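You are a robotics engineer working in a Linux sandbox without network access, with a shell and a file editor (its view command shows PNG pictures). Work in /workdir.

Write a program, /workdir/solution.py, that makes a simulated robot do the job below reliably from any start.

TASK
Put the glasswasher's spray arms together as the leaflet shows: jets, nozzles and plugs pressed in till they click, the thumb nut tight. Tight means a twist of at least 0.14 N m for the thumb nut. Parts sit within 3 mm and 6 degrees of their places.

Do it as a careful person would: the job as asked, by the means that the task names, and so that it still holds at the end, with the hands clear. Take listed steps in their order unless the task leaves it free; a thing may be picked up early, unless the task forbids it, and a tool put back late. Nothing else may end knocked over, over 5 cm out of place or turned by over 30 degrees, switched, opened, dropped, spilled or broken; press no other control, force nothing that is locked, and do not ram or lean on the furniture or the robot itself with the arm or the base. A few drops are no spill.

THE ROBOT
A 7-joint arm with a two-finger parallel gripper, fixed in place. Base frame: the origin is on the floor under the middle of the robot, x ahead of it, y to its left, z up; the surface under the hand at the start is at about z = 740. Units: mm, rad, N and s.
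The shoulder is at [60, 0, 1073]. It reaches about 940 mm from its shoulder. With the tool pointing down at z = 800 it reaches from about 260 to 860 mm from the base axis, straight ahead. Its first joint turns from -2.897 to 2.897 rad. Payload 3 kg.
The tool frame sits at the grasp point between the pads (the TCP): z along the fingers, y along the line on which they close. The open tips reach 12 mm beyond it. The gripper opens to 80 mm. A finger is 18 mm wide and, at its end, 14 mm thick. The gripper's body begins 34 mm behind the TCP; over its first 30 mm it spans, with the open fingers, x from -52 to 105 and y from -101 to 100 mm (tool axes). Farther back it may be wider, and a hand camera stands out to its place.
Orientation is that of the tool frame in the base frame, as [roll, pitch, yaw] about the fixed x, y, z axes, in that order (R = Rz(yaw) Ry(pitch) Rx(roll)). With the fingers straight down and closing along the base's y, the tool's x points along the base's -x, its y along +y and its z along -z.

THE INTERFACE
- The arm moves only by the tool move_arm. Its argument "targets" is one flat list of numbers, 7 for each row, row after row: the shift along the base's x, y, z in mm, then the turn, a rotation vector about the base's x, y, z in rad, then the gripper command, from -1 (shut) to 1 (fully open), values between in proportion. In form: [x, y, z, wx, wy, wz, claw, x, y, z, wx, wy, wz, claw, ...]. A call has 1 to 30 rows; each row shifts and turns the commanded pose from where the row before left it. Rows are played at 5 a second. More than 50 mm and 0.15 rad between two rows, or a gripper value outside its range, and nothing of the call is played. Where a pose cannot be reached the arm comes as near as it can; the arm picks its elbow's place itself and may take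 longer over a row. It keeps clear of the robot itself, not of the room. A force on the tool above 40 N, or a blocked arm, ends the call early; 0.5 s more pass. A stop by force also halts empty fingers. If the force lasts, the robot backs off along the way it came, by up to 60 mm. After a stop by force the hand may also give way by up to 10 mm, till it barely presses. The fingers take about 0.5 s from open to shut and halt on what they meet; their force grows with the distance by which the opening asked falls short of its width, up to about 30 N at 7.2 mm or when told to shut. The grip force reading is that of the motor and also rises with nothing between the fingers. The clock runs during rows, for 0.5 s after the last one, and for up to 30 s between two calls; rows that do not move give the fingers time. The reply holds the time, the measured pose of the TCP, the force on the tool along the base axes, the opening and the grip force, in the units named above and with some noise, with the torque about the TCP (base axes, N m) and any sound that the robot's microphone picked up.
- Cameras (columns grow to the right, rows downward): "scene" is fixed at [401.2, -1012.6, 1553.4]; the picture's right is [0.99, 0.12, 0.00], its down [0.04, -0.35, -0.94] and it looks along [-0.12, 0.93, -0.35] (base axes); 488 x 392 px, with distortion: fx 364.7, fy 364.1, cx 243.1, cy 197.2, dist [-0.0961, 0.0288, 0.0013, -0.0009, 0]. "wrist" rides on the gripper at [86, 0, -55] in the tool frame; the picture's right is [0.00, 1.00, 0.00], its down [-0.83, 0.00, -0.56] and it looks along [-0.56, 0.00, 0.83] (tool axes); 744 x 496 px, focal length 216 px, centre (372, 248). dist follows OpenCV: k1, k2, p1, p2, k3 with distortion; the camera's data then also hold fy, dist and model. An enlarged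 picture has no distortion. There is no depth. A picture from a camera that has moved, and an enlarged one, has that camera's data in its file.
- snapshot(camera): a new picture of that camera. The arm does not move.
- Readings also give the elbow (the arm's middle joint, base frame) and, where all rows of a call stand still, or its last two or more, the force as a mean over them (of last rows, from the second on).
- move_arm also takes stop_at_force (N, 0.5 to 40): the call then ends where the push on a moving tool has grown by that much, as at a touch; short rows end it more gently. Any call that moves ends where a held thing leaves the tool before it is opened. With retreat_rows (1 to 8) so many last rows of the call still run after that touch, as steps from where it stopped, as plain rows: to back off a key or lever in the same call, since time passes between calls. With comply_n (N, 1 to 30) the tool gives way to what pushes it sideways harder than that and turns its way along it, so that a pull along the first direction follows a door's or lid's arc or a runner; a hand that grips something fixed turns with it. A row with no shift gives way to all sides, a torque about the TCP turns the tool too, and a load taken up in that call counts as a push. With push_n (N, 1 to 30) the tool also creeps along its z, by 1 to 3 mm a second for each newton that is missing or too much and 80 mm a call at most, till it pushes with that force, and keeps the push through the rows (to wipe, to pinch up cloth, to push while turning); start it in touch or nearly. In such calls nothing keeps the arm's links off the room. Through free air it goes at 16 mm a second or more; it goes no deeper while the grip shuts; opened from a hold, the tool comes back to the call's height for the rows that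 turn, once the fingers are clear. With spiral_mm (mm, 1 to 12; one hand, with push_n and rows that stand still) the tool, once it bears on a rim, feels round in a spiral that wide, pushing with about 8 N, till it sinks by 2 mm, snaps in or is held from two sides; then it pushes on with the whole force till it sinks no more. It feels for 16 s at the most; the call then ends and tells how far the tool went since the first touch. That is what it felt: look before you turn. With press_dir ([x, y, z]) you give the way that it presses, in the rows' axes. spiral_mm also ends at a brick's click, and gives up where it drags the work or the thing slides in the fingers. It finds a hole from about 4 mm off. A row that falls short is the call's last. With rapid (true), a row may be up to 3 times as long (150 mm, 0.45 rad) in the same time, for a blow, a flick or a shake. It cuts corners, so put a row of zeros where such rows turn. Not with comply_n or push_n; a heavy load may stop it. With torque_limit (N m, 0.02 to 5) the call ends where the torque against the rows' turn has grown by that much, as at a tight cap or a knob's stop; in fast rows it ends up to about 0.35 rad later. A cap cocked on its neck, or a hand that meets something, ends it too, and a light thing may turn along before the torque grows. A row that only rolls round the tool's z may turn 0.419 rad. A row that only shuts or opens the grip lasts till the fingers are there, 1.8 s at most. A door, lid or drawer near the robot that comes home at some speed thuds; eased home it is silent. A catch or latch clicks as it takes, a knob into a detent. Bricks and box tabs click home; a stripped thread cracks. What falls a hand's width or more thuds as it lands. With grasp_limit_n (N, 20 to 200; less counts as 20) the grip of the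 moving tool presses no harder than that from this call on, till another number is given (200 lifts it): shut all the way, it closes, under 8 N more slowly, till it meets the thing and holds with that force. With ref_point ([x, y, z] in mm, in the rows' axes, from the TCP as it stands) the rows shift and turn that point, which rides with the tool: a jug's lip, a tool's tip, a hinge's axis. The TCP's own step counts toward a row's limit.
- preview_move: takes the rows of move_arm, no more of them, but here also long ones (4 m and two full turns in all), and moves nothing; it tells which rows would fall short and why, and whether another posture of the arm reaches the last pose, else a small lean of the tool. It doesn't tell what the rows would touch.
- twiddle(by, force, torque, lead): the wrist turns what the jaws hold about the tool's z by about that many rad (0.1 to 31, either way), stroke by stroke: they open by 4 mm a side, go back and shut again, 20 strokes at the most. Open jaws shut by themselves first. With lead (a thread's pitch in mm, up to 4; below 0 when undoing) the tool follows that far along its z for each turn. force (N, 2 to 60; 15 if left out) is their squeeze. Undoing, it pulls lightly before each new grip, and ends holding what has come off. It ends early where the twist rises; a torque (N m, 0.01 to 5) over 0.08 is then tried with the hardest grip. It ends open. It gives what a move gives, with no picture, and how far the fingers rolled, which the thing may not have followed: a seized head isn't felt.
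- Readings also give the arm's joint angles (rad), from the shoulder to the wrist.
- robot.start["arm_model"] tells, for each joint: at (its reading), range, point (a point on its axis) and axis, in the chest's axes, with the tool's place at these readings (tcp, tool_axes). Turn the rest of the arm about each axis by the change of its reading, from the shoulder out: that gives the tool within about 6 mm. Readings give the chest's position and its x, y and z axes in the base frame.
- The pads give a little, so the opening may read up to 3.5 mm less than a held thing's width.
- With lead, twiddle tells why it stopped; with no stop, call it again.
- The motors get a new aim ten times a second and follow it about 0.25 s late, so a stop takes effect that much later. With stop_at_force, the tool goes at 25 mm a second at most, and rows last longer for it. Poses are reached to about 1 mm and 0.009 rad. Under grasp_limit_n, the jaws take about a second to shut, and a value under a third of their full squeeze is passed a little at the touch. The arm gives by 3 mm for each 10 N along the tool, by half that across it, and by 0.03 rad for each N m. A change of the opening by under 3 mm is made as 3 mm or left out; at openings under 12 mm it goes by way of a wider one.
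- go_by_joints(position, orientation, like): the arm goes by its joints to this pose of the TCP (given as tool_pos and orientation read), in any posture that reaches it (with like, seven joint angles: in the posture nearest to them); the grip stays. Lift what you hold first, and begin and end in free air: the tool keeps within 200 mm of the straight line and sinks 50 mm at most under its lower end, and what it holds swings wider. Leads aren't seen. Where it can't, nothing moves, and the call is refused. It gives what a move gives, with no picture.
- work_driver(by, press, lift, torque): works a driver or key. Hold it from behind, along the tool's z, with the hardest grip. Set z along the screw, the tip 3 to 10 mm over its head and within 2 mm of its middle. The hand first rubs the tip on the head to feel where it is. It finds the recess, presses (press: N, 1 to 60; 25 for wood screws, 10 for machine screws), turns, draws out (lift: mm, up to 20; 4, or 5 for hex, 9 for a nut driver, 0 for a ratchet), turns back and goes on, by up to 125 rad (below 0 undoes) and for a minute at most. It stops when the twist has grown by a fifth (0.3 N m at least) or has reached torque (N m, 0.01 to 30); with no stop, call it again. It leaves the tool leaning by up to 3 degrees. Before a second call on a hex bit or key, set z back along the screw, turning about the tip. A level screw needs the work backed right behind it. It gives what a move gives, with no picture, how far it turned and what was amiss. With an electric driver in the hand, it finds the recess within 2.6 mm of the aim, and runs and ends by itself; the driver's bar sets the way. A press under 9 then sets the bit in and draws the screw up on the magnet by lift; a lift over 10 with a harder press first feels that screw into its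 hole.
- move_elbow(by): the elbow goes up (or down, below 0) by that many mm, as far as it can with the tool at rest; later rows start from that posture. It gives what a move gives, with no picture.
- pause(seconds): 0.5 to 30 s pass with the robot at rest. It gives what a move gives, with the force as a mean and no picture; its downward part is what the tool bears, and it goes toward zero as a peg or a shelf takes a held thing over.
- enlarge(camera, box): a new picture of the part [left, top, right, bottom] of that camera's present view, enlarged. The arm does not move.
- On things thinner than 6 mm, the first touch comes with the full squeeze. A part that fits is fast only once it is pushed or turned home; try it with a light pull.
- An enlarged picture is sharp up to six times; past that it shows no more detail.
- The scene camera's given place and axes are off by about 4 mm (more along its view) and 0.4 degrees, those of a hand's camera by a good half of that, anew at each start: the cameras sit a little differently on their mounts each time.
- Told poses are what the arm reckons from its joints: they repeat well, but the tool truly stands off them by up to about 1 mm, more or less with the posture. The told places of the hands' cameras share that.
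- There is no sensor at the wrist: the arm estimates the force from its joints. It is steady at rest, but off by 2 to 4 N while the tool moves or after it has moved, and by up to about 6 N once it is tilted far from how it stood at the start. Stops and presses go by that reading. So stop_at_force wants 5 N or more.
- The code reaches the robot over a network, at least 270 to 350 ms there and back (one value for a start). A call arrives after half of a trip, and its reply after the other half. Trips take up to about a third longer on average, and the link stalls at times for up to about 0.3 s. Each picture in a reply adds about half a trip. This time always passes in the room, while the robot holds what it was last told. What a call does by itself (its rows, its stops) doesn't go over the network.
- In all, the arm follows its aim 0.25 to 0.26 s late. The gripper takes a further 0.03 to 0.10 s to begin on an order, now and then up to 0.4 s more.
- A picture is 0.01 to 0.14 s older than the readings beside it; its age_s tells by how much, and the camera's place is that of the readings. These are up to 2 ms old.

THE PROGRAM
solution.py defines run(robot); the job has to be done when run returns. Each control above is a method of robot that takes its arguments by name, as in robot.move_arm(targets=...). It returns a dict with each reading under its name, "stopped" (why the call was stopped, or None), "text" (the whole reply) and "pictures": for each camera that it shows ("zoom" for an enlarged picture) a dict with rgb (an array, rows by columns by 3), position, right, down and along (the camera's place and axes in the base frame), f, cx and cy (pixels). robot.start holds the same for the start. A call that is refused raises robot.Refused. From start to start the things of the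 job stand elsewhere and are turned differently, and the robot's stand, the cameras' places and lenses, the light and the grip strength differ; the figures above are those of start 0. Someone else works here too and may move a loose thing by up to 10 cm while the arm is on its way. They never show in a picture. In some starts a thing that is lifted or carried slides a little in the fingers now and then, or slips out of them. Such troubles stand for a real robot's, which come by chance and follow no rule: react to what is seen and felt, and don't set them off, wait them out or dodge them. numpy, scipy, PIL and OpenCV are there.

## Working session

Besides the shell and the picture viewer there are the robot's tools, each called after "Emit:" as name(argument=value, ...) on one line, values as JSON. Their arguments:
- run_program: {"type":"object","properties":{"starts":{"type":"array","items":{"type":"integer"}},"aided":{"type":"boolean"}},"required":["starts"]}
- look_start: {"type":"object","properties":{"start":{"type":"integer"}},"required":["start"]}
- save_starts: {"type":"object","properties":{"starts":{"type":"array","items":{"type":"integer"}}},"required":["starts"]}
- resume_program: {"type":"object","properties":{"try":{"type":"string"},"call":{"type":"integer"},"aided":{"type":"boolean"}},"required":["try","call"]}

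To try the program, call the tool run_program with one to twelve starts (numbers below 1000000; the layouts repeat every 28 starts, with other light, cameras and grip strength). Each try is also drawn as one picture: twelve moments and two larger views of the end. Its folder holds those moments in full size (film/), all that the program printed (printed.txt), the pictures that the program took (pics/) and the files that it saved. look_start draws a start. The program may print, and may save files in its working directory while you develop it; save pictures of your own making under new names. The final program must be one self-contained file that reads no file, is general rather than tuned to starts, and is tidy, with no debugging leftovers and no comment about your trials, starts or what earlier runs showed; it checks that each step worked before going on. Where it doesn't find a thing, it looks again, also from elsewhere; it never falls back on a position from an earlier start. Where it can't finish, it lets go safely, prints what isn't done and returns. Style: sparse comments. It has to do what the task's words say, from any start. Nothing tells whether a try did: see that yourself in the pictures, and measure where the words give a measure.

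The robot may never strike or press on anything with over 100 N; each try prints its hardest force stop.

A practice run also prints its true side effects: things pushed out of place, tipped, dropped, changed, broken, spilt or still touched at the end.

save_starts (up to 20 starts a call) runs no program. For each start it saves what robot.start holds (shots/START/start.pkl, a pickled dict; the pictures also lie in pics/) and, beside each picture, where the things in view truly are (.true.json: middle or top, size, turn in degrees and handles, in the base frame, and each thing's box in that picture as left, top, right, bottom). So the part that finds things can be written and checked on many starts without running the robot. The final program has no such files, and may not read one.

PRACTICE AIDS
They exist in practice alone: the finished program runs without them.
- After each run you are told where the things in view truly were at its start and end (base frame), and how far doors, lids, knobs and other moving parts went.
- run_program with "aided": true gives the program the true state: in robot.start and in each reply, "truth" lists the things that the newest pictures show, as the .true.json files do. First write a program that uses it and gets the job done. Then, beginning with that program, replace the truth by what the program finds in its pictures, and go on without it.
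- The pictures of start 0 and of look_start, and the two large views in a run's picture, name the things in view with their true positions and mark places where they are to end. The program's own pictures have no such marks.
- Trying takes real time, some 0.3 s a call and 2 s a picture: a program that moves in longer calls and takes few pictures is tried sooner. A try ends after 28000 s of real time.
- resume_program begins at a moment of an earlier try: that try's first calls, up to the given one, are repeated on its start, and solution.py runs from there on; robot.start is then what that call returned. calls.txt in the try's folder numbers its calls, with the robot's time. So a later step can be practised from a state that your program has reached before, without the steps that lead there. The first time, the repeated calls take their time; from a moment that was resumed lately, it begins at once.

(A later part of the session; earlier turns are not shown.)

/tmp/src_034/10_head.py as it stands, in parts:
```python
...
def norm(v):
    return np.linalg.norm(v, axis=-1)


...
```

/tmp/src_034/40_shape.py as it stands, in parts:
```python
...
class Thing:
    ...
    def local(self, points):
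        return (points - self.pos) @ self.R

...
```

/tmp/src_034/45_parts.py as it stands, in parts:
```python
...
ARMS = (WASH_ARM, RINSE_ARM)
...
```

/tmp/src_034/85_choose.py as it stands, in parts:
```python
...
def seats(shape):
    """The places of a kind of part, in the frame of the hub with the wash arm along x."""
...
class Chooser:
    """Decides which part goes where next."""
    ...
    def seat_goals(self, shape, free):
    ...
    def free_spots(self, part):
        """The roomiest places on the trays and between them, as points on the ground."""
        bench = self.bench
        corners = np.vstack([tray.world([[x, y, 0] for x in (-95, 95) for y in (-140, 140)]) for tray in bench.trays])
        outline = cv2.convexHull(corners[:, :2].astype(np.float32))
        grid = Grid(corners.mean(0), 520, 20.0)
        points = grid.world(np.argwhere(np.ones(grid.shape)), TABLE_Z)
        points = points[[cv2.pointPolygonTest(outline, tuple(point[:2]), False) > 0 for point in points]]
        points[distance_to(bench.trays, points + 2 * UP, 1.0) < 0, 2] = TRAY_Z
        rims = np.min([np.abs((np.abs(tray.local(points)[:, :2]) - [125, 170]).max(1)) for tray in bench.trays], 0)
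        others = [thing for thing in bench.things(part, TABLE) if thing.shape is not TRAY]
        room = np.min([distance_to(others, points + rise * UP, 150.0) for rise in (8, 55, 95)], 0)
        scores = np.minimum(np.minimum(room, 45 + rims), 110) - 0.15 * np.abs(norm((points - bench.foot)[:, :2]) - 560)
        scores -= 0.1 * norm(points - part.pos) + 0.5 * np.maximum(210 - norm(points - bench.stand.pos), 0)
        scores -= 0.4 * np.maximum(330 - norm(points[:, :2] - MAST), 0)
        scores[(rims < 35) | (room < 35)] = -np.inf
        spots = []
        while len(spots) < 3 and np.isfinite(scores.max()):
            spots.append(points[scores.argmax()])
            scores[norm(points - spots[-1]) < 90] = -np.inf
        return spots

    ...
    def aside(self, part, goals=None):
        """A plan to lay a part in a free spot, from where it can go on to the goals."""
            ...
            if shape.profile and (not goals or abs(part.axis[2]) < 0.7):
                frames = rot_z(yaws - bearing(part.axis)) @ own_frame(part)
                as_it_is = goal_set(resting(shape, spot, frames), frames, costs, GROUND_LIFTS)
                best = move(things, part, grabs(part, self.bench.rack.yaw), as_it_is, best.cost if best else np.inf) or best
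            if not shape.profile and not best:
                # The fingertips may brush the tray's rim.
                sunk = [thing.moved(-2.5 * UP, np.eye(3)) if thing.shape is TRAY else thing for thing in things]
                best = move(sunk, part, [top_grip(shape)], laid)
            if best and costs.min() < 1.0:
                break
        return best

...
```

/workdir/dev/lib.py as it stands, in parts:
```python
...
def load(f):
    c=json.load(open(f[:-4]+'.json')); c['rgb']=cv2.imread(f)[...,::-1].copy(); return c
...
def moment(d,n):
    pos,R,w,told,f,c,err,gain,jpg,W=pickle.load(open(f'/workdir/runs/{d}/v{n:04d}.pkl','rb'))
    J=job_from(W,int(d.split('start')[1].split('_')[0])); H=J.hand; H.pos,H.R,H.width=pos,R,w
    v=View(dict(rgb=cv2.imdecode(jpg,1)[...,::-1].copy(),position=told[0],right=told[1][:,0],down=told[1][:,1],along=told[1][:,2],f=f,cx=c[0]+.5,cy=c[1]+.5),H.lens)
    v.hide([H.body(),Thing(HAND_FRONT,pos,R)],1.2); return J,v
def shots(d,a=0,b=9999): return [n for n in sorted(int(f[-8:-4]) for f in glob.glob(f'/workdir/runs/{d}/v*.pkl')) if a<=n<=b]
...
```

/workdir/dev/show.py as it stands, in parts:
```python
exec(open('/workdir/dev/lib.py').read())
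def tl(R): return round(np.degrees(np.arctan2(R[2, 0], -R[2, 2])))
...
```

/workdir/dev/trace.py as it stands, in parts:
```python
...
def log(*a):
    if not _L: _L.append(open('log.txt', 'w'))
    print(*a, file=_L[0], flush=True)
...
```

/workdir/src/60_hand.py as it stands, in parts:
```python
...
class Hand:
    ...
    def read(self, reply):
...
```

```bash
cd /workdir; cat > /tmp/b.py <<'E'
exec(open('/workdir/dev/lib.py').read())
import inspect
src=open('/workdir/src/85_choose.py').read()
new=src.replace("""        scores[(rims < 35)""","""        scores -= 0.6 * np.maximum(-50 - bench.trays[0].local(points)[:, 1], 0)
        scores[(rims < 35)""")
assert new!=src
Old=Chooser; exec(new); New=Chooser
cases=pickle.load(open('/tmp/cases.pkl','rb'))[int(sys.argv[1])::2]
for d,n,fr in cases:
    J,v=moment(d,shots(d,n+1)[0]); B=J.bench; part=min(B.loose,key=lambda t:norm(t.pos-fr)); sh=part.shape
    if sh in ARMS or norm(part.pos-fr)>10: continue
    free=[s for s in seats(sh) if all(norm(s.pos-m.pos)>1 or m.shape is not sh for m in B.mounted)]
    out=[]
    if not free: continue
    for C in (Old,New):
        c=C(B); t=time.process_time(); g=c.seat_goals(sh,free); p=c.aside(part,g); tag=''
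        if not p: p=c.aside(part); tag='*'
        out.append(f"{tag}{p.cost:.2f} {B.trays[0].local(p.target.pos)[:2].round()} r{norm(p.target.pos[:2]-B.foot[:2]):.0f}" if p else 'none')
    print(d,n,sh.name,B.trays[0].local(fr)[:2].round(),' | '.join(out),flush=True)
E
export OMP_NUM_THREADS=1; (timeout 560 python3 /tmp/b.py 0 > /tmp/b0.txt 2>&1 &); timeout 560 python3 /tmp/b.py 1 > /tmp/b1.txt 2>&1; sleep 5; sort /tmp/b0.txt /tmp/b1.txt
```

```text
033_start105 108 wash jet [-171.  154.] 1.84 [-86.  38.] r600 | 1.84 [-86.  38.] r600
033_start105 301 end plug [-58. 215.] 2.69 [-167.  137.] r682 | 2.69 [-167.  137.] r682
033_start105 446 rinse nozzle [  15. -154.] 1.49 [-566.  -29.] r604 | 1.49 [-566.  -29.] r604
033_start88 214 wash jet [-25. 216.] 1.65 [-223. -106.] r385 | 1.66 [-9. 47.] r570
033_start88 286 wash jet [-101.    4.] 1.01 [-223. -106.] r385 | 0.90 [-208.  -63.] r427
033_start88 380 end plug [-81. 137.] 0.42 [-223. -107.] r385 | 0.37 [-9. 47.] r571
033_start88 393 end plug [-88. 124.] 0.48 [-223. -106.] r385 | 0.40 [-8. 47.] r571
033_start89 403 rinse nozzle [111. -72.] 1.28 [-409. -146.] r586 | 1.31 [44. 80.] r810
033_start89 477 rinse nozzle [ 115. -159.] 1.11 [-409. -145.] r586 | 4.12 [44. 80.] r810
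033_start89 565 rinse nozzle [ -33. -159.] 2.00 [-409. -145.] r586 | 2.02 [-593.  -46.] r757
033_start89 715 thumb nut [142.  94.] 0.87 [-409. -146.] r586 | 0.88 [-593.  -47.] r757
033_start90 267 end plug [151. -46.] 0.38 [-193. -139.] r515 | 0.55 [-33.  60.] r757
033_start90 451 rinse nozzle [ 111. -139.] 1.73 [-613.  -98.] r607 | 1.74 [-613.  -38.] r660
033_start90 664 thumb nut [ 40. 112.] 0.18 [-73.  80.] r761 | 0.18 [-73.  80.] r761
033_start92 287 end plug [-71.  63.] 1.32 [-211. -147.] r494 | 1.53 [-71.  54.] r720
033_start92 448 rinse nozzle [  95. -156.] 2.27 [-171. -107.] r540 | 2.29 [-191.  -47.] r596
033_start92 500 rinse nozzle [   7. -164.] 1.98 [-170. -107.] r541 | 1.99 [-190.  -47.] r596
033_start92 680 thumb nut [  6. 111.] 0.18 [-11.  93.] r778 | 0.18 [-11.  93.] r778
033_start93 417 rinse nozzle [111. -81.] 1.38 [-470.   67.] r632 | 1.38 [-470.   67.] r632
033_start93 486 rinse nozzle [  29. -156.] 1.31 [-470.   67.] r632 | 1.31 [-470.   67.] r632
033_start93 70 wash jet [-87. 207.] 2.07 [-470.   88.] r651 | 2.07 [-470.   88.] r651
033_start94 224 wash jet [  2. 208.] *0.89 [-219. -139.] r453 | *0.86 [64. 58.] r702
033_start94 255 wash jet [-211. -132.] 2.62 [-544.  -96.] r604 | 2.67 [-530.  -54.] r632
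033_start94 329 end plug [-122.  196.] 0.89 [-219. -139.] r453 | 0.89 [-530.  -25.] r656
033_start94 481 rinse nozzle [  28. -160.] 1.44 [-219. -139.] r453 | 1.44 [-558.  -53.] r647
033_start95 399 rinse nozzle [112. -90.] 1.32 [-28.  86.] r772 | 1.32 [-28.  86.] r772
033_start95 465 rinse nozzle [  53. -158.] 1.33 [-575.  -96.] r565 | 1.34 [-28.  86.] r773
033_start95 652 thumb nut [101.  99.] 0.20 [-48.  84.] r763 | 0.20 [-48.  84.] r763
033_start96 408 rinse nozzle [  52. -160.] 1.58 [-205. -136.] r465 | 1.60 [-177.  -51.] r554
033_start96 485 rinse nozzle [ -16. -195.] 0.80 [-205. -136.] r465 | 0.83 [-176.  -51.] r554
033_start96 642 thrust washer [-100.  144.] 1.02 [-233. -136.] r460 | 1.05 [-77. 104.] r730
033_start97 267 end plug [-47. 152.] 0.90 [-208.  -70.] r520 | 0.90 [-208.  -50.] r540
033_start97 337 end plug [-73. 123.] 1.35 [-208.  -70.] r520 | 1.30 [-208.  -50.] r540
033_start97 462 rinse nozzle [ 109. -133.] 1.95 [-208. -110.] r480 | 1.95 [-188.  -50.] r543
033_start97 536 rinse nozzle [  28. -158.] 1.41 [-208. -110.] r480 | 1.41 [-188.  -50.] r543
033_start97 723 thumb nut [101. 143.] 0.34 [52. 90.] r753 | 0.34 [52. 90.] r753
033_start98 454 rinse nozzle [ 110. -105.] 1.21 [-212. -110.] r532 | 1.21 [-211.  -54.] r589
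033_start98 466 rinse nozzle [ 112. -104.] 1.25 [-212. -110.] r532 | 1.25 [-211.  -54.] r589
033_start98 475 rinse nozzle [ 114. -105.] 1.37 [-212. -111.] r533 | 1.38 [-212.  -54.] r589
033_start98 549 rinse nozzle [  69. -159.] 1.39 [-212. -111.] r533 | 1.39 [-211.  -54.] r589
033_start98 715 thrust washer [-102.  138.] 1.44 [-212. -110.] r532 | 1.45 [-197.  -40.] r603
033_start98 768 thumb nut [ 54. 138.] 0.18 [-212. -110.] r532 | 0.17 [15. 87.] r761
033_start99 406 rinse nozzle [120. -79.] 0.45 [-564.  -79.] r568 | 0.45 [-67.  70.] r710
033_start99 420 rinse nozzle [120. -79.] 0.47 [-564.  -80.] r568 | 0.47 [-67.  70.] r710
033_start99 517 rinse nozzle [  83. -153.] 1.59 [-564.  -78.] r568 | 1.59 [-565.  -38.] r605
033_start99 582 rinse nozzle [ -27. -154.] 1.35 [-564.  -79.] r568 | 1.36 [-565.  -39.] r605
034_start100 460 rinse nozzle [  27. -155.] 1.38 [-502.  -75.] r621 | 1.38 [-502.  -55.] r639
034_start100 548 rinse nozzle [ -35. -162.] 1.74 [-502.  -76.] r621 | 1.75 [-502.  -56.] r639
034_start101 526 rinse nozzle [  49. -162.] 1.37 [-202. -133.] r455 | 1.34 [-49.  92.] r721
034_start101 587 rinse nozzle [-205.   30.] 1.20 [-48.  91.] r721 | 1.20 [-48.  91.] r721
034_start102 173 wash jet [-175.  -83.] 1.41 [-598.  -99.] r603 | 2.76 [-188.  -30.] r564
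034_start102 490 rinse nozzle [  48. -156.] 1.29 [-174.   40.] r635 | 1.29 [-174.   40.] r635
```

```bash
cd /workdir; pkill -f /tmp/b.py; python3 - <<'E'
exec(open('/workdir/dev/ed.py').read())
f='/workdir/src/85_choose.py'
s=open(f).read()
a='''        scores = np.minimum(np.minimum(room, 45 + rims), 110) - 0.15 * np.abs(norm((points - bench.foot)[:, :2]) - 560)
'''
b='''        radius, depth = norm((points - bench.foot)[:, :2]), bench.trays[0].local(points)[:, 1]
        scores = np.minimum(np.minimum(room, 45 + rims), 110) - 0.15 * np.abs(radius - 560)
        # Round parts may roll, so they are kept from the table's front edge and from the limit of reach.
        scores -= 0.6 * (np.maximum(-50 - depth, 0) + np.maximum(radius - 740, 0))
'''
assert a in s; s=s.replace(a,b)
a="if best and costs.min() < 1.0:"; assert a in s
s=s.replace(a,"if best and best.cost < 2.7 and costs.min() < 1.0:")
open(f,'w').write(s)
E
cat > /tmp/b.py <<'E'
exec(open('/workdir/dev/lib.py').read())
cases=pickle.load(open('/tmp/cases.pkl','rb'))[int(sys.argv[1])::2]
for d,n,fr in cases:
    J,v=moment(d,shots(d,n+1)[0]); B=J.bench; part=min(B.loose,key=lambda t:norm(t.pos-fr)); sh=part.shape
    if norm(part.pos-fr)>10: continue
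    free=[s for s in seats(sh) if all(norm(s.pos-m.pos)>1 or m.shape is not sh for m in B.mounted)]
    old=[l for l in open(f'/workdir/runs/{d}/log.txt') if l.startswith(f'[{n}] next_plan')][0].split('cost ')[1][:4]
    c=Chooser(B); t=time.process_time(); g=c.seat_goals(sh,free); p=c.aside(part,g); tag=''
    if not p: p=c.aside(part); tag='*'
    print(d,n,sh.name,old,'|',f"{tag}{p.cost:.2f} {B.trays[0].local(p.target.pos)[:2].round()} r{norm(p.target.pos[:2]-B.foot[:2]):.0f}" if p else 'none',f'{time.process_time()-t:.0f}s',flush=True)
E
export OMP_NUM_THREADS=1; (timeout 570 python3 /tmp/b.py 0 > /tmp/b0.txt 2>&1 &); timeout 570 python3 /tmp/b.py 1 > /tmp/b1.txt 2>&1; sleep 5; sort /tmp/b0.txt /tmp/b1.txt | cut -c5-
```

```text
start105 108 wash jet 1.84 | 1.84 [-86.  38.] r600 17s
start105 301 end plug 2.69 | 2.69 [-167.  137.] r682 6s
start105 446 rinse nozzle 1.49 | 1.49 [-566.  -29.] r604 11s
start88 214 wash jet 1.65 | 1.66 [-9. 47.] r570 15s
start88 286 wash jet 1.01 | 0.90 [-208.  -63.] r427 7s
start88 380 end plug 0.42 | 0.37 [-9. 47.] r571 8s
start88 393 end plug 0.48 | 0.40 [-8. 47.] r571 8s
start89 403 rinse nozzle 1.28 | 1.44 [-55.  38.] r744 6s
start89 477 rinse nozzle 1.11 | 1.14 [-437. -117.] r623 10s
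start89 565 rinse nozzle 2.00 | 2.00 [-466. -117.] r634 8s
start89 715 thumb nut 0.87 | 0.88 [-593.  -47.] r757 2s
start90 267 end plug 0.39 | 0.37 [-593.  -39.] r652 8s
start90 451 rinse nozzle 1.73 | 1.74 [-613.  -38.] r660 15s
start90 664 thumb nut 0.18 | 0.18 [-73.  80.] r761 2s
start92 287 end plug 1.32 | 1.53 [-71.  54.] r720 14s
start92 41 wash arm 1.37 | 1.45 [-571.  -13.] r686 7s
start92 448 rinse nozzle 2.27 | 2.29 [-191.  -47.] r596 6s
start92 500 rinse nozzle 1.98 | 1.99 [-190.  -47.] r596 5s
start92 53 wash arm 4.17 | 5.23 [-550.  -46.] r648 2s
start92 680 thumb nut 0.18 | 0.17 [-51.  93.] r765 2s
start93 417 rinse nozzle 1.38 | 1.38 [-470.   67.] r632 8s
start93 486 rinse nozzle 1.31 | 1.31 [-470.   67.] r632 8s
start93 70 wash jet 2.07 | 2.07 [-470.   88.] r651 17s
start94 224 wash jet 0.89 | *0.86 [64. 58.] r702 22s
start94 255 wash jet 2.62 | 2.67 [-530.  -54.] r632 38s
start94 329 end plug 0.89 | 0.89 [-530.  -25.] r656 7s
start94 481 rinse nozzle 1.44 | 1.44 [-558.  -53.] r647 12s
start95 399 rinse nozzle 1.32 | 1.32 [-68.  83.] r754 8s
start95 465 rinse nozzle 1.33 | 1.33 [-580.  -37.] r622 10s
start95 652 thumb nut 0.20 | 0.21 [-68.  83.] r754 2s
start96 408 rinse nozzle 1.58 | 1.60 [-177.  -51.] r554 7s
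start96 485 rinse nozzle 0.80 | 0.83 [-176.  -51.] r554 5s
start96 642 thrust washer 1.02 | 1.05 [-77. 104.] r730 2s
start97 267 end plug 0.90 | 0.90 [-208.  -50.] r540 8s
start97 337 end plug 1.35 | 1.30 [-208.  -50.] r540 10s
start97 462 rinse nozzle 1.95 | 1.95 [-188.  -50.] r543 11s
start97 536 rinse nozzle 1.41 | 1.41 [-188.  -50.] r543 7s
start97 723 thumb nut 0.34 | 0.34 [12. 90.] r736 3s
start98 41 wash arm 0.35 | 1.43 [-239.  -54.] r590 4s
start98 454 rinse nozzle 1.21 | 1.21 [-211.  -54.] r589 9s
start98 466 rinse nozzle 1.27 | 1.25 [-211.  -54.] r589 7s
start98 475 rinse nozzle 1.44 | 1.38 [-212.  -54.] r589 8s
start98 53 wash arm 0.24 | 1.21 [-239.  -54.] r590 5s
start98 549 rinse nozzle 1.39 | 1.39 [-211.  -54.] r589 8s
start98 715 thrust washer 1.47 | 1.45 [-197.  -40.] r603 2s
start98 768 thumb nut 0.18 | 0.18 [-41.  87.] r747 2s
start99 406 rinse nozzle 0.49 | 0.45 [-67.  70.] r710 11s
start99 420 rinse nozzle 0.80 | 0.47 [-67.  70.] r710 10s
start99 517 rinse nozzle 1.59 | 1.59 [-565.  -38.] r605 12s
start99 582 rinse nozzle 1.35 | 1.36 [-565.  -39.] r605 8s
start100 405 rinse nozzle 1.79 | 1.80 [-502.  -55.] r639 15s
start100 460 rinse nozzle 1.38 | 1.38 [-502.  -55.] r639 9s
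start100 538 rinse nozzle 1.83 | 1.84 [-502.  -55.] r639 12s
start100 548 rinse nozzle 1.78 | 1.75 [-502.  -56.] r639 7s
start101 360 rinse arm 1.49 | 1.49 [-605.  -45.] r577 4s
start101 393 rinse arm 2.97 | 2.89 [-705.  -48.] r625 2s
start101 465 rinse nozzle 1.61 | 1.61 [-29.  93.] r730 12s
start101 526 rinse nozzle 1.36 | 1.34 [-49.  92.] r721 10s
start101 535 rinse nozzle 1.61 | 1.32 [-49.  93.] r721 10s
start101 587 rinse nozzle 1.20 | 1.20 [-48.  91.] r721 16s
start102 104 wash jet 3.77 | 2.07 [-456.   99.] r719 21s
start102 173 wash jet 1.41 | 1.44 [-598.  -43.] r650 44s
start102 340 end plug 2.61 | 2.61 [-173.   41.] r635 11s
start102 490 rinse nozzle 1.29 | 1.29 [-174.   40.] r635 11s
start103 425 rinse nozzle 1.74 | 1.74 [-44.  90.] r740 11s
start103 500 rinse nozzle 3.02 | 3.01 [-44.  90.] r740 35s
start103 567 rinse nozzle 1.83 | 1.79 [-44.  90.] r740 8s
start103 577 rinse nozzle 2.04 | 1.67 [-43.  90.] r740 13s
start103 589 rinse nozzle 1.12 | 1.01 [-43.  90.] r740 8s
start103 738 thumb nut 0.16 | 0.16 [-64.  91.] r732 2s
start103 99 wash jet 0.83 | 0.97 [-169.  -25.] r585 11s
start104 399 rinse nozzle 1.60 | 1.57 [-28. 101.] r735 11s
start104 515 rinse nozzle 1.22 | 1.20 [-28. 101.] r735 14s
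start106 103 wash jet 1.34 | 1.34 [-541.  -47.] r625 14s
start106 321 end plug 1.81 | 1.28 [-541.  -48.] r625 10s
start106 391 end plug 1.00 | 1.00 [-541.  -48.] r625 5s
start106 511 rinse nozzle 1.31 | 1.31 [-541.  -48.] r625 14s
start106 580 rinse nozzle 1.28 | 1.28 [-541.  -48.] r625 11s
start106 762 thumb nut 0.27 | 0.24 [-61.  93.] r776 4s
start107 443 rinse nozzle 1.28 | 1.26 [-90.  73.] r626 14s
start108 367 rinse nozzle 1.24 | 1.24 [-60.  59.] r619 14s
start108 432 rinse nozzle 2.21 | 2.21 [-60.  59.] r619 18s
start109 411 rinse nozzle 1.33 | 1.33 [-543.  -44.] r646 13s
start109 560 rinse nozzle 1.23 | 1.23 [-543.  -45.] r646 10s
start110 342 end plug 2.64 | 2.64 [-190.  109.] r708 9s
start110 586 rinse nozzle 1.87 | 2.00 [-191.  -51.] r552 8s
start110 86 wash jet 1.34 | 1.34 [-590.  -50.] r594 40s
start111 450 rinse nozzle 1.37 | 1.37 [-205.  -55.] r472 14s
start111 583 rinse nozzle 1.12 | 1.12 [-205.  -56.] r472 8s
start116 304 wash jet 1.02 | 0.94 [-9. 48.] r572 8s
```

```bash
cd /workdir; python3 - <<'E'
f='/workdir/src/85_choose.py'
s=open(f).read()
a='''        # Round parts may roll, so they are kept from the table's front edge and from the limit of reach.
        scores -= 0.6 * (np.maximum(-50 - depth, 0) + np.maximum(radius - 740, 0))
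'''
b='''        if part.shape not in ARMS:
            # Round parts may roll, so they are kept from the table's front edge and from the limit of reach.
            scores -= 0.6 * (np.maximum(-50 - depth, 0) + np.maximum(radius - 740, 0))
'''
assert a in s; open(f,'w').write(s.replace(a,b))
E
cp -r src /tmp/src_035; cat src/*.py > solution.py; python3 -c "
import ast;ast.parse(open('solution.py').read());import solution;print('ok')"; python3 dev/lint.py; wc solution.py; grep -n "open(\|pickle\|truth\|print(" solution.py
```

```text
ok
unused local edge_scores {'score'}
unused global _
2274 lines; longest 134 over 125: 16 comments 7
  2273  14727 120981 solution.py
1814:            if shape.profile and not self.in_the_open(part):
1823:    def in_the_open(self, part):
2273:    print("Not done: " + "; ".join(job.doubts) if job.doubts else "The spray arms are assembled.")
```

Emit:
run_program(starts=[112,113,114,115,117,118,119,120,121,122,123,124])

```text
start 112: the program ran to its end; ended at 1772 s after 801 calls; force stops 0; side effects: none; picture: runs/035_start112/film.png
truly, at the start (base frame, mm): spray arm hub middle [484.0, 575.0, 806.0], turned 6.0 degrees; wash arm middle [291.0, 711.0, 772.0], turned 48.0 degrees; rinse arm middle [217.0, 778.0, 753.0], turned 48.0 degrees; bearing bush middle [745.0, 373.0, 750.0], turned 105.0 degrees; arm spacer middle [759.0, 279.0, 754.0], turned 31.0 degrees; thrust washer middle [713.0, 431.0, 749.0], turned -77.0 degrees; wash jet middle [583.0, 209.0, 761.0], turned -45.0 degrees; wash jet middle [615.0, 240.0, 761.0], turned -45.0 degrees; wash jet middle [532.0, 326.0, 752.0], turned -115.0 degrees; end plug middle [844.0, 322.0, 756.0], turned 79.0 degrees; end plug middle [629.0,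 393.0, 763.0], turned 78.0 degrees; rinse nozzle middle [556.0, 191.0, 752.0], turned 75.0 degrees; rinse nozzle middle [632.0, 113.0, 753.0], turned 72.0 degrees; rinse nozzle middle [681.0, 115.0, 752.0], turned 147.0 degrees; thumb nut middle [696.0, 336.0, 754.0], turned 133.0 degrees
truly, at the end (base frame, mm): spray arm hub middle [484.0, 575.0, 806.0], turned 6.0 degrees; wash arm middle [484.0, 575.0, 816.0], turned -27.0 degrees; rinse arm middle [485.0, 575.0, 837.0], turned 63.0 degrees; arm spacer middle [485.0, 575.0, 818.0], turned 64.0 degrees; thrust washer middle [484.0, 575.0, 851.0], turned -8.0 degrees; wash jet middle [550.0, 542.0, 812.0], turned -172.0 degrees; wash jet middle [579.0, 527.0, 812.0], turned -63.0 degrees; wash jet middle [449.0, 593.0, 812.0], turned -82.0 degrees; wash jet middle [520.0, 557.0, 812.0], turned -64.0 degrees; wash jet middle [419.0, 608.0, 812.0], turned 61.0 degrees; wash jet middle [390.0, 623.0, 812.0], turned -68.0 degrees; end plug middle [608.0, 512.0, 811.0], turned -2.0 degrees; end plug middle [361.0, 638.0, 811.0], turned 161.0 degrees; rinse nozzle middle [541.0, 686.0, 850.0], turned 140.0 degrees; rinse nozzle middle [514.0, 633.0, 850.0], turned 148.0 degrees; rinse nozzle middle [428.0, 463.0, 850.0], turned -170.0 degrees
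The spray arms are assembled.

start 113: the program ran to its end; ended at 1585 s after 730 calls; force stops 0; side effects: none; picture: runs/035_start113/film.png
truly, at the start (base frame, mm): spray arm hub middle [297.0, 482.0, 806.0], turned -65.0 degrees; wash arm middle [241.0, 652.0, 772.0], turned -139.0 degrees; rinse arm middle [160.0, 745.0, 753.0], turned 44.0 degrees; bearing bush middle [600.0, 359.0, 750.0], turned -48.0 degrees; arm spacer middle [668.0, 285.0, 754.0], turned -48.0 degrees; thrust washer middle [744.0, 268.0, 749.0], turned -177.0 degrees; wash jet middle [669.0, 458.0, 756.0], turned -18.0 degrees; wash jet middle [502.0, 221.0, 761.0], turned -48.0 degrees; wash jet middle [654.0, 372.0, 756.0], turned 132.0 degrees; wash jet middle [580.0, 109.0, 754.0], turned -64.0 degrees; wash jet middle [659.0, 347.0, 754.0], turned 146.0 degrees; wash jet middle [581.0, 415.0, 756.0], turned 122.0 degrees; end plug middle [714.0, 174.0, 752.0], turned 106.0 degrees; end plug middle [519.0, 355.0, 756.0], turned -151.0 degrees; rinse nozzle middle [486.0, 190.0, 752.0], turned 54.0 degrees; rinse nozzle middle [550.0, 127.0, 752.0], turned 42.0 degrees
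truly, at the end (base frame, mm): spray arm hub middle [298.0, 482.0, 806.0], turned -65.0 degrees; wash arm middle [298.0, 482.0, 816.0], turned -180.0 degrees; rinse arm middle [298.0, 482.0, 837.0], turned 90.0 degrees; bearing bush middle [298.0, 482.0, 782.0], turned -132.0 degrees; arm spacer middle [298.0, 482.0, 818.0], turned -108.0 degrees; thrust washer middle [298.0, 481.0, 851.0], turned -69.0 degrees; wash jet middle [371.0, 482.0, 812.0], turned -18.0 degrees; wash jet middle [192.0, 482.0, 812.0], turned -36.0 degrees; wash jet middle [338.0, 482.0, 812.0], turned 131.0 degrees; wash jet middle [404.0, 482.0, 812.0], turned -117.0 degrees; wash jet middle [225.0, 482.0, 812.0], turned 81.0 degrees; wash jet middle [258.0, 482.0, 812.0], turned -153.0 degrees; end plug middle [437.0, 482.0, 811.0], turned 152.0 degrees; end plug middle [159.0, 482.0, 811.0], turned 126.0 degrees; rinse nozzle middle [298.0, 547.0, 850.0], turned 95.0 degrees; rinse nozzle middle [298.0, 417.0, 850.0], turned 114.0 degrees
The spray arms are assembled.

start 114: the program ran to its end; ended at 1474 s after 678 calls; force stops 0; side effects: none; picture: runs/035_start114/film.png
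truly, at the start (base frame, mm): spray arm hub middle [-3.0, 690.0, 806.0], turned 30.0 degrees; wash arm middle [-266.0, 591.0, 772.0], turned 99.0 degrees; bearing bush middle [185.0, 662.0, 750.0], turned -119.0 degrees; arm spacer middle [321.0, 637.0, 754.0], turned -140.0 degrees; thrust washer middle [159.0, 733.0, 749.0], turned -10.0 degrees; wash jet middle [175.0, 574.0, 761.0], turned 157.0 degrees; wash jet middle [215.0, 479.0, 761.0], turned -6.0 degrees; wash jet middle [382.0, 665.0, 763.0], turned -118.0 degrees; wash jet middle [356.0, 510.0, 756.0], turned 72.0 degrees; wash jet middle [137.0, 602.0, 756.0], turned 25.0 degrees; wash jet middle [254.0, 763.0, 756.0], turned 2.0 degrees; end plug middle [120.0, 424.0, 752.0], turned 170.0 degrees; end plug middle [323.0, 559.0, 761.0], turned -6.0 degrees; rinse nozzle middle [209.0, 444.0, 754.0], turned 26.0 degrees; rinse nozzle middle [247.0, 444.0, 752.0], turned 103.0 degrees; rinse nozzle middle [269.0, 519.0, 762.0], turned -6.0 degrees
truly, at the end (base frame, mm): spray arm hub middle [-3.0, 690.0, 806.0], turned 30.0 degrees; wash arm middle [-2.0, 690.0, 816.0], turned 45.0 degrees; rinse arm middle [-2.0, 690.0, 837.0], turned -45.0 degrees; bearing bush middle [-3.0, 691.0, 782.0], turned -110.0 degrees; arm spacer middle [-2.0, 690.0, 818.0], turned -82.0 degrees; thrust washer middle [-2.0, 690.0, 851.0], turned -97.0 degrees; wash jet middle [73.0, 765.0, 812.0], turned 155.0 degrees; wash jet middle [-77.0, 615.0, 812.0], turned 7.0 degrees; wash jet middle [26.0, 718.0, 812.0], turned -76.0 degrees; wash jet middle [-54.0, 638.0, 812.0], turned 172.0 degrees; wash jet middle [-31.0, 662.0, 812.0], turned 114.0 degrees; wash jet middle [49.0, 742.0, 812.0], turned 8.0 degrees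; end plug middle [-100.0, 591.0, 811.0], turned -94.0 degrees; end plug middle [96.0, 788.0, 811.0], turned 16.0 degrees; rinse nozzle middle [86.0, 602.0, 850.0], turned -125.0 degrees; rinse nozzle middle [-48.0, 736.0, 850.0], turned 152.0 degrees
The spray arms are assembled.

start 115: the program ran to its end; ended at 1523 s after 704 calls; force stops 0; side effects: none; picture: runs/035_start115/film.png
truly, at the start (base frame, mm): spray arm hub middle [488.0, 526.0, 806.0], turned 98.0 degrees; wash arm middle [315.0, 616.0, 772.0], turned 45.0 degrees; rinse arm middle [244.0, 700.0, 753.0], turned 24.0 degrees; bearing bush middle [636.0, 287.0, 750.0], turned -18.0 degrees; arm spacer middle [741.0, 273.0, 754.0], turned -133.0 degrees; thrust washer middle [498.0, 291.0, 745.0], turned -54.0 degrees; wash jet middle [781.0, 328.0, 755.0], turned 27.0 degrees; wash jet middle [548.0, 173.0, 761.0], turned -45.0 degrees; wash jet middle [556.0, 349.0, 752.0], turned -162.0 degrees; wash jet middle [580.0, 205.0, 761.0], turned -45.0 degrees; wash jet middle [707.0, 95.0, 752.0], turned -74.0 degrees; wash jet middle [724.0, 369.0, 756.0], turned 173.0 degrees; end plug middle [832.0, 219.0, 752.0], turned -29.0 degrees; end plug middle [782.0, 171.0, 752.0], turned -165.0 degrees; rinse nozzle middle [600.0, 77.0, 752.0], turned 45.0 degrees; rinse nozzle middle [619.0, 103.0, 762.0], turned -45.0 degrees
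truly, at the end (base frame, mm): spray arm hub middle [489.0, 526.0, 806.0], turned 98.0 degrees; wash arm middle [489.0, 525.0, 816.0], turned -15.0 degrees; rinse arm middle [489.0, 526.0, 837.0], turned 75.0 degrees; bearing bush middle [489.0, 526.0, 782.0], turned 1.0 degrees; arm spacer middle [489.0, 526.0, 818.0], turned -123.0 degrees; thrust washer middle [489.0, 526.0, 851.0], turned 39.0 degrees; wash jet middle [528.0, 515.0, 812.0], turned 12.0 degrees; wash jet middle [387.0, 553.0, 812.0], turned -53.0 degrees; wash jet middle [450.0, 536.0, 812.0], turned 6.0 degrees; wash jet middle [591.0, 498.0, 812.0], turned -52.0 degrees; wash jet middle [559.0, 506.0, 812.0], turned -23.0 degrees; wash jet middle [418.0, 544.0, 812.0], turned -176.0 degrees; end plug middle [623.0, 489.0, 811.0], turned -163.0 degrees; end plug middle [355.0, 561.0, 811.0], turned -109.0 degrees; rinse nozzle middle [473.0, 463.0, 850.0], turned -95.0 degrees; rinse nozzle middle [522.0, 646.0, 850.0], turned -2.0 degrees
The spray arms are assembled.

start 117: the program ran to its end; ended at 1591 s after 738 calls; force stops 0; side effects: none; picture: runs/035_start117/film.png
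truly, at the start (base frame, mm): spray arm hub middle [499.0, 552.0, 806.0], turned -17.0 degrees; wash arm middle [259.0, 758.0, 772.0], turned 40.0 degrees; rinse arm middle [195.0, 835.0, 753.0], turned 40.0 degrees; bearing bush middle [675.0, 451.0, 750.0], turned 129.0 degrees; arm spacer middle [746.0, 350.0, 754.0], turned -45.0 degrees; thrust washer middle [750.0, 469.0, 749.0], turned -82.0 degrees; wash jet middle [607.0, 417.0, 756.0], turned 177.0 degrees; wash jet middle [578.0, 236.0, 756.0], turned -152.0 degrees; wash jet middle [811.0, 407.0, 756.0], turned -30.0 degrees; wash jet middle [676.0, 178.0, 756.0], turned -121.0 degrees; wash jet middle [674.0, 363.0, 756.0], turned 125.0 degrees; wash jet middle [528.0, 392.0, 752.0], turned -151.0 degrees; end plug middle [725.0, 412.0, 756.0], turned 133.0 degrees; end plug middle [781.0, 310.0, 756.0], turned -169.0 degrees; rinse nozzle middle [557.0, 262.0, 759.0], turned 34.0 degrees; rinse nozzle middle [714.0, 218.0, 752.0], turned 130.0 degrees
truly, at the end (base frame, mm): spray arm hub middle [499.0, 552.0, 806.0], turned -17.0 degrees; wash arm middle [498.0, 553.0, 816.0], turned 56.0 degrees; rinse arm middle [499.0, 553.0, 837.0], turned 146.0 degrees; bearing bush middle [499.0, 552.0, 782.0], turned -25.0 degrees; arm spacer middle [498.0, 553.0, 818.0], turned 23.0 degrees; thrust washer middle [498.0, 552.0, 851.0], turned 155.0 degrees; wash jet middle [539.0, 613.0, 812.0], turned 125.0 degrees; wash jet middle [557.0, 641.0, 812.0], turned 168.0 degrees; wash jet middle [476.0, 519.0, 812.0], turned -9.0 degrees; wash jet middle [520.0, 586.0, 812.0], turned -16.0 degrees; wash jet middle [458.0, 492.0, 812.0], turned 132.0 degrees; wash jet middle [440.0, 464.0, 812.0], turned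 145.0 degrees; end plug middle [575.0, 668.0, 811.0], turned -159.0 degrees; end plug middle [421.0, 437.0, 811.0], turned -113.0 degrees; rinse nozzle middle [553.0, 517.0, 850.0], turned -77.0 degrees; rinse nozzle middle [445.0, 589.0, 850.0], turned -114.0 degrees
The spray arms are assembled.

start 118: the program ran to its end; ended at 1468 s after 690 calls; force stops 0; side effects: none; picture: runs/035_start118/film.png
truly, at the start (base frame, mm): spray arm hub middle [70.0, 608.0, 806.0], turned 26.0 degrees; wash arm middle [-220.0, 636.0, 772.0], turned 93.0 degrees; rinse arm middle [-320.0, 630.0, 753.0], turned 93.0 degrees; bearing bush middle [345.0, 680.0, 750.0], turned -141.0 degrees; arm spacer middle [474.0, 679.0, 754.0], turned -112.0 degrees; thrust washer middle [375.0, 784.0, 749.0], turned -15.0 degrees; wash jet middle [450.0, 791.0, 756.0], turned -63.0 degrees; wash jet middle [365.0, 510.0, 761.0], turned 0.0 degrees; wash jet middle [245.0, 596.0, 752.0], turned -142.0 degrees; wash jet middle [409.0, 476.0, 756.0], turned 48.0 degrees; wash jet middle [327.0, 467.0, 763.0], turned 19.0 degrees; wash jet middle [500.0, 762.0, 756.0], turned 50.0 degrees; end plug middle [544.0, 589.0, 755.0], turned 28.0 degrees; end plug middle [314.0, 758.0, 756.0], turned 2.0 degrees; rinse nozzle middle [415.0, 510.0, 762.0], turned 0.0 degrees; rinse nozzle middle [465.0, 510.0, 762.0], turned 0.0 degrees
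truly, at the end (base frame, mm): spray arm hub middle [70.0, 608.0, 806.0], turned 26.0 degrees; wash arm middle [70.0, 608.0, 816.0], turned 37.0 degrees; rinse arm middle [70.0, 608.0, 837.0], turned 127.0 degrees; bearing bush middle [70.0, 608.0, 782.0], turned -48.0 degrees; arm spacer middle [69.0, 608.0, 818.0], turned 153.0 degrees; thrust washer middle [70.0, 607.0, 851.0], turned 166.0 degrees; wash jet middle [102.0, 632.0, 812.0], turned 116.0 degrees; wash jet middle [12.0, 564.0, 812.0], turned -10.0 degrees; wash jet middle [128.0, 652.0, 812.0], turned -69.0 degrees; wash jet middle [154.0, 672.0, 812.0], turned 35.0 degrees; wash jet middle [-15.0, 544.0, 812.0], turned 31.0 degrees; wash jet middle [38.0, 584.0, 812.0], turned -7.0 degrees; end plug middle [-41.0, 524.0, 811.0], turned 148.0 degrees; end plug middle [181.0, 692.0, 811.0], turned -118.0 degrees; rinse nozzle middle [145.0, 508.0, 850.0], turned 27.0 degrees; rinse nozzle middle [-5.0, 708.0, 850.0], turned 52.0 degrees
The spray arms are assembled.

start 119: the program ran to its end; ended at 1974 s after 861 calls; force stops 0; side effects: none; picture: runs/035_start119/film.png
truly, at the start (base frame, mm): spray arm hub middle [156.0, 542.0, 806.0], turned -88.0 degrees; wash arm middle [-117.0, 589.0, 772.0], turned 90.0 degrees; bearing bush middle [367.0, 630.0, 750.0], turned -43.0 degrees; arm spacer middle [468.0, 595.0, 754.0], turned 92.0 degrees; thrust washer middle [363.0, 705.0, 749.0], turned 130.0 degrees; wash jet middle [261.0, 406.0, 750.0], turned 168.0 degrees; wash jet middle [408.0, 457.0, 761.0], turned -2.0 degrees; wash jet middle [428.0, 660.0, 754.0], turned 173.0 degrees; wash jet middle [409.0, 502.0, 761.0], turned -2.0 degrees; wash jet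 middle [351.0, 777.0, 750.0], turned -1.0 degrees; end plug middle [321.0, 485.0, 757.0], turned -136.0 degrees; end plug middle [548.0, 526.0, 760.0], turned -65.0 degrees; rinse nozzle middle [444.0, 426.0, 752.0], turned 59.0 degrees; rinse nozzle middle [485.0, 426.0, 752.0], turned 85.0 degrees; rinse nozzle middle [524.0, 424.0, 752.0], turned 104.0 degrees; rinse nozzle middle [509.0, 499.0, 762.0], turned -2.0 degrees
truly, at the end (base frame, mm): spray arm hub middle [156.0, 543.0, 806.0], turned -88.0 degrees; wash arm middle [157.0, 542.0, 816.0], turned 35.0 degrees; rinse arm middle [157.0, 543.0, 837.0], turned 125.0 degrees; bearing bush middle [157.0, 543.0, 782.0], turned -140.0 degrees; arm spacer middle [157.0, 543.0, 818.0], turned 114.0 degrees; thrust washer middle [156.0, 542.0, 851.0], turned 120.0 degrees; wash jet middle [190.0, 565.0, 812.0], turned -89.0 degrees; wash jet middle [124.0, 519.0, 812.0], turned 130.0 degrees; wash jet middle [97.0, 500.0, 812.0], turned -102.0 degrees; wash jet middle [217.0, 584.0, 812.0], turned -19.0 degrees; wash jet middle [244.0, 603.0, 812.0], turned 55.0 degrees; wash jet middle [70.0, 482.0, 812.0], turned -65.0 degrees; end plug middle [43.0, 463.0, 811.0], turned -66.0 degrees; end plug middle [271.0, 622.0, 811.0], turned 9.0 degrees; rinse nozzle middle [85.0, 645.0, 850.0], turned -161.0 degrees; rinse nozzle middle [229.0, 440.0, 850.0], turned -74.0 degrees
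The spray arms are assembled.

start 120: the program ran to its end; ended at 1565 s after 741 calls; force stops 0; side effects: none; picture: runs/035_start120/film.png
truly, at the start (base frame, mm): spray arm hub middle [-14.0, 626.0, 806.0], turned -126.0 degrees; wash arm middle [-222.0, 620.0, 772.0], turned 89.0 degrees; rinse arm middle [-322.0, 621.0, 753.0], turned 89.0 degrees; bearing bush middle [189.0, 556.0, 746.0], turned 142.0 degrees; arm spacer middle [435.0, 779.0, 754.0], turned 104.0 degrees; thrust washer middle [445.0, 644.0, 749.0], turned 45.0 degrees; wash jet middle [392.0, 650.0, 756.0], turned 158.0 degrees; wash jet middle [315.0, 510.0, 761.0], turned 0.0 degrees; wash jet middle [485.0, 565.0, 752.0], turned -25.0 degrees; wash jet middle [315.0, 555.0, 761.0], turned 0.0 degrees; wash jet middle [242.0, 796.0, 756.0], turned 125.0 degrees; wash jet middle [438.0, 696.0, 756.0], turned 71.0 degrees; end plug middle [196.0, 620.0, 752.0], turned -136.0 degrees; end plug middle [271.0, 698.0, 756.0], turned 46.0 degrees; rinse nozzle middle [350.0, 476.0, 756.0], turned 94.0 degrees; rinse nozzle middle [432.0, 480.0, 752.0], turned 79.0 degrees
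truly, at the end (base frame, mm): spray arm hub middle [-14.0, 626.0, 806.0], turned -126.0 degrees; wash arm middle [-15.0, 627.0, 816.0], turned 40.0 degrees; rinse arm middle [-15.0, 627.0, 837.0], turned 130.0 degrees; bearing bush middle [-15.0, 627.0, 782.0], turned 112.0 degrees; arm spacer middle [-15.0, 627.0, 818.0], turned -37.0 degrees; thrust washer middle [-15.0, 626.0, 851.0], turned 146.0 degrees; wash jet middle [41.0, 674.0, 812.0], turned 173.0 degrees; wash jet middle [-96.0, 559.0, 812.0], turned 16.0 degrees; wash jet middle [-71.0, 580.0, 812.0], turned 16.0 degrees; wash jet middle [66.0, 695.0, 812.0], turned 14.0 degrees; wash jet middle [16.0, 653.0, 812.0], turned -38.0 degrees; wash jet middle [-45.0, 601.0, 812.0], turned 79.0 degrees; end plug middle [91.0, 716.0, 811.0], turned -72.0 degrees; end plug middle [-121.0, 537.0, 811.0], turned 141.0 degrees; rinse nozzle middle [-57.0, 677.0, 850.0], turned -135.0 degrees; rinse nozzle middle [27.0, 577.0, 850.0], turned -103.0 degrees
The spray arms are assembled.

start 121: the program ran to its end; ended at 1439 s after 694 calls; force stops 0; side effects: none; picture: runs/035_start121/film.png
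truly, at the start (base frame, mm): spray arm hub middle [62.0, 548.0, 806.0], turned -122.0 degrees; wash arm middle [-264.0, 553.0, 772.0], turned 94.0 degrees; bearing bush middle [194.0, 493.0, 746.0], turned 1.0 degrees; arm spacer middle [399.0, 604.0, 754.0], turned 179.0 degrees; thrust washer middle [293.0, 619.0, 749.0], turned -43.0 degrees; wash jet middle [195.0, 637.0, 752.0], turned -64.0 degrees; wash jet middle [315.0, 410.0, 761.0], turned 0.0 degrees; wash jet middle [242.0, 568.0, 756.0], turned 165.0 degrees; wash jet middle [336.0, 366.0, 763.0], turned 73.0 degrees; wash jet middle [195.0, 688.0, 752.0], turned -27.0 degrees; wash jet middle [253.0, 743.0, 752.0], turned -48.0 degrees; end plug middle [482.0, 674.0, 752.0], turned -43.0 degrees; end plug middle [228.0, 404.0, 756.0], turned -118.0 degrees; rinse nozzle middle [365.0, 410.0, 762.0], turned 0.0 degrees; rinse nozzle middle [450.0, 450.0, 752.0], turned 1.0 degrees; rinse nozzle middle [365.0, 455.0, 762.0], turned 0.0 degrees
truly, at the end (base frame, mm): spray arm hub middle [62.0, 548.0, 806.0], turned -122.0 degrees; wash arm middle [62.0, 548.0, 816.0], turned -70.0 degrees; rinse arm middle [62.0, 549.0, 837.0], turned 20.0 degrees; bearing bush middle [62.0, 548.0, 782.0], turned -108.0 degrees; arm spacer middle [62.0, 548.0, 818.0], turned 73.0 degrees; thrust washer middle [62.0, 547.0, 851.0], turned -30.0 degrees; wash jet middle [48.0, 586.0, 812.0], turned -1.0 degrees; wash jet middle [76.0, 511.0, 812.0], turned -164.0 degrees; wash jet middle [99.0, 449.0, 812.0], turned -178.0 degrees; wash jet middle [25.0, 648.0, 812.0], turned 100.0 degrees; wash jet middle [37.0, 617.0, 812.0], turned -96.0 degrees; wash jet middle [87.0, 480.0, 812.0], turned 150.0 degrees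; end plug middle [110.0, 418.0, 811.0], turned -149.0 degrees; end plug middle [14.0, 679.0, 811.0], turned 162.0 degrees; rinse nozzle middle [-56.0, 506.0, 850.0], turned 49.0 degrees; rinse nozzle middle [123.0, 571.0, 850.0], turned -63.0 degrees
The spray arms are assembled.

start 122: the program ran to its end; ended at 1612 s after 698 calls; force stops 0; side effects: none; picture: runs/035_start122/film.png
truly, at the start (base frame, mm): spray arm hub middle [459.0, 528.0, 806.0], turned -179.0 degrees; wash arm middle [229.0, 670.0, 772.0], turned 44.0 degrees; rinse arm middle [160.0, 742.0, 753.0], turned 44.0 degrees; bearing bush middle [625.0, 301.0, 750.0], turned -64.0 degrees; arm spacer middle [648.0, 412.0, 754.0], turned 146.0 degrees; thrust washer middle [682.0, 360.0, 749.0], turned -59.0 degrees; wash jet middle [768.0, 427.0, 754.0], turned 138.0 degrees; wash jet middle [513.0, 209.0, 761.0], turned -45.0 degrees; wash jet middle [550.0, 362.0, 756.0], turned 87.0 degrees; wash jet middle [544.0, 241.0, 761.0], turned -45.0 degrees; wash jet middle [482.0, 300.0, 756.0], turned -161.0 degrees; wash jet middle [601.0, 63.0, 752.0], turned -27.0 degrees; end plug middle [674.0, 507.0, 752.0], turned 113.0 degrees; end plug middle [645.0, 101.0, 752.0], turned -111.0 degrees; rinse nozzle middle [548.0, 173.0, 762.0], turned -45.0 degrees; rinse nozzle middle [531.0, 144.0, 752.0], turned 63.0 degrees
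truly, at the end (base frame, mm): spray arm hub middle [460.0, 528.0, 806.0], turned -179.0 degrees; wash arm middle [460.0, 528.0, 816.0], turned 8.0 degrees; rinse arm middle [460.0, 528.0, 837.0], turned 98.0 degrees; arm spacer middle [460.0, 528.0, 818.0], turned -147.0 degrees; thrust washer middle [459.0, 528.0, 851.0], turned -26.0 degrees; wash jet middle [355.0, 512.0, 812.0], turned -114.0 degrees; wash jet middle [565.0, 543.0, 812.0], turned -26.0 degrees; wash jet middle [532.0, 538.0, 812.0], turned 82.0 degrees; wash jet middle [387.0, 517.0, 812.0], turned -13.0 degrees; wash jet middle [420.0, 522.0, 812.0], turned 47.0 degrees; wash jet middle [499.0, 533.0, 812.0], turned 63.0 degrees; end plug middle [322.0, 508.0, 811.0], turned -161.0 degrees; end plug middle [597.0, 547.0, 811.0], turned -33.0 degrees; rinse nozzle middle [442.0, 652.0, 850.0], turned -11.0 degrees; rinse nozzle middle [451.0, 592.0, 850.0], turned -169.0 degrees; rinse nozzle middle [478.0, 404.0, 850.0], turned -26.0 degrees
The spray arms are assembled.

start 123: the program ran to its end; ended at 1671 s after 774 calls; force stops 0; side effects: none; picture: runs/035_start123/film.png
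truly, at the start (base frame, mm): spray arm hub middle [150.0, 600.0, 806.0], turned -85.0 degrees; wash arm middle [-130.0, 606.0, 772.0], turned 98.0 degrees; rinse arm middle [-229.0, 593.0, 753.0], turned 98.0 degrees; bearing bush middle [436.0, 607.0, 750.0], turned -94.0 degrees; arm spacer middle [405.0, 720.0, 754.0], turned 71.0 degrees; thrust washer middle [296.0, 617.0, 745.0], turned -51.0 degrees; wash jet middle [296.0, 546.0, 752.0], turned 47.0 degrees; wash jet middle [424.0, 463.0, 761.0], turned -4.0 degrees; wash jet middle [482.0, 676.0, 756.0], turned -42.0 degrees; wash jet middle [427.0, 508.0, 761.0], turned -4.0 degrees; wash jet middle [526.0, 626.0, 756.0], turned 155.0 degrees; wash jet middle [383.0, 422.0, 763.0], turned 73.0 degrees; end plug middle [303.0, 490.0, 752.0], turned 178.0 degrees; end plug middle [298.0, 438.0, 752.0], turned 110.0 degrees; rinse nozzle middle [473.0, 459.0, 762.0], turned -4.0 degrees; rinse nozzle middle [494.0, 425.0, 752.0], turned 87.0 degrees
truly, at the end (base frame, mm): spray arm hub middle [150.0, 600.0, 806.0], turned -85.0 degrees; wash arm middle [150.0, 601.0, 816.0], turned 54.0 degrees; rinse arm middle [150.0, 601.0, 837.0], turned -36.0 degrees; bearing bush middle [150.0, 600.0, 782.0], turned -128.0 degrees; arm spacer middle [150.0, 601.0, 818.0], turned -157.0 degrees; thrust washer middle [150.0, 600.0, 851.0], turned -152.0 degrees; wash jet middle [212.0, 687.0, 812.0], turned 53.0 degrees; wash jet middle [127.0, 568.0, 812.0], turned 148.0 degrees; wash jet middle [174.0, 633.0, 812.0], turned -132.0 degrees; wash jet middle [193.0, 660.0, 812.0], turned -36.0 degrees; wash jet middle [107.0, 541.0, 812.0], turned 33.0 degrees; wash jet middle [88.0, 515.0, 812.0], turned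 105.0 degrees; end plug middle [232.0, 713.0, 811.0], turned -116.0 degrees; end plug middle [69.0, 488.0, 811.0], turned 164.0 degrees; rinse nozzle middle [252.0, 528.0, 850.0], turned 19.0 degrees; rinse nozzle middle [203.0, 563.0, 850.0], turned 131.0 degrees
The spray arms are assembled.

start 124: the program ran to its end; ended at 1476 s after 700 calls; force stops 0; side effects: none; picture: runs/035_start124/film.png
truly, at the start (base frame, mm): spray arm hub middle [480.0, 516.0, 806.0], turned 85.0 degrees; wash arm middle [284.0, 623.0, 772.0], turned 43.0 degrees; rinse arm middle [215.0, 696.0, 753.0], turned 43.0 degrees; bearing bush middle [675.0, 279.0, 750.0], turned -45.0 degrees; arm spacer middle [726.0, 214.0, 754.0], turned 38.0 degrees; thrust washer middle [721.0, 381.0, 749.0], turned 143.0 degrees; wash jet middle [569.0, 247.0, 759.0], turned 144.0 degrees; wash jet middle [583.0, 138.0, 761.0], turned -45.0 degrees; wash jet middle [646.0, 30.0, 759.0], turned 11.0 degrees; wash jet middle [823.0, 219.0, 756.0], turned 137.0 degrees; wash jet middle [814.0, 130.0, 752.0], turned 13.0 degrees; end plug middle [711.0, 320.0, 756.0], turned 89.0 degrees; end plug middle [713.0, 72.0, 760.0], turned -148.0 degrees; rinse nozzle middle [612.0, 63.0, 752.0], turned -162.0 degrees; rinse nozzle middle [538.0, 85.0, 748.0], turned -139.0 degrees; rinse nozzle middle [651.0, 134.0, 762.0], turned -45.0 degrees
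truly, at the end (base frame, mm): spray arm hub middle [480.0, 516.0, 806.0], turned 85.0 degrees; wash arm middle [480.0, 516.0, 816.0], turned -3.0 degrees; rinse arm middle [481.0, 516.0, 837.0], turned 87.0 degrees; bearing bush middle [480.0, 516.0, 782.0], turned 161.0 degrees; arm spacer middle [480.0, 516.0, 818.0], turned -110.0 degrees; thrust washer middle [480.0, 516.0, 851.0], turned 159.0 degrees; wash jet middle [553.0, 512.0, 812.0], turned -126.0 degrees; wash jet middle [375.0, 522.0, 812.0], turned -23.0 degrees; wash jet middle [520.0, 513.0, 812.0], turned 62.0 degrees; wash jet middle [408.0, 520.0, 812.0], turned 36.0 degrees; wash jet middle [440.0, 518.0, 812.0], turned 147.0 degrees; wash jet middle [586.0, 510.0, 812.0], turned 79.0 degrees; end plug middle [619.0, 508.0, 811.0], turned 98.0 degrees; end plug middle [342.0, 524.0, 811.0], turned 107.0 degrees; rinse nozzle middle [477.0, 451.0, 850.0], turned -159.0 degrees; rinse nozzle middle [485.0, 581.0, 850.0], turned 66.0 degrees
The spray arms are assembled.
```

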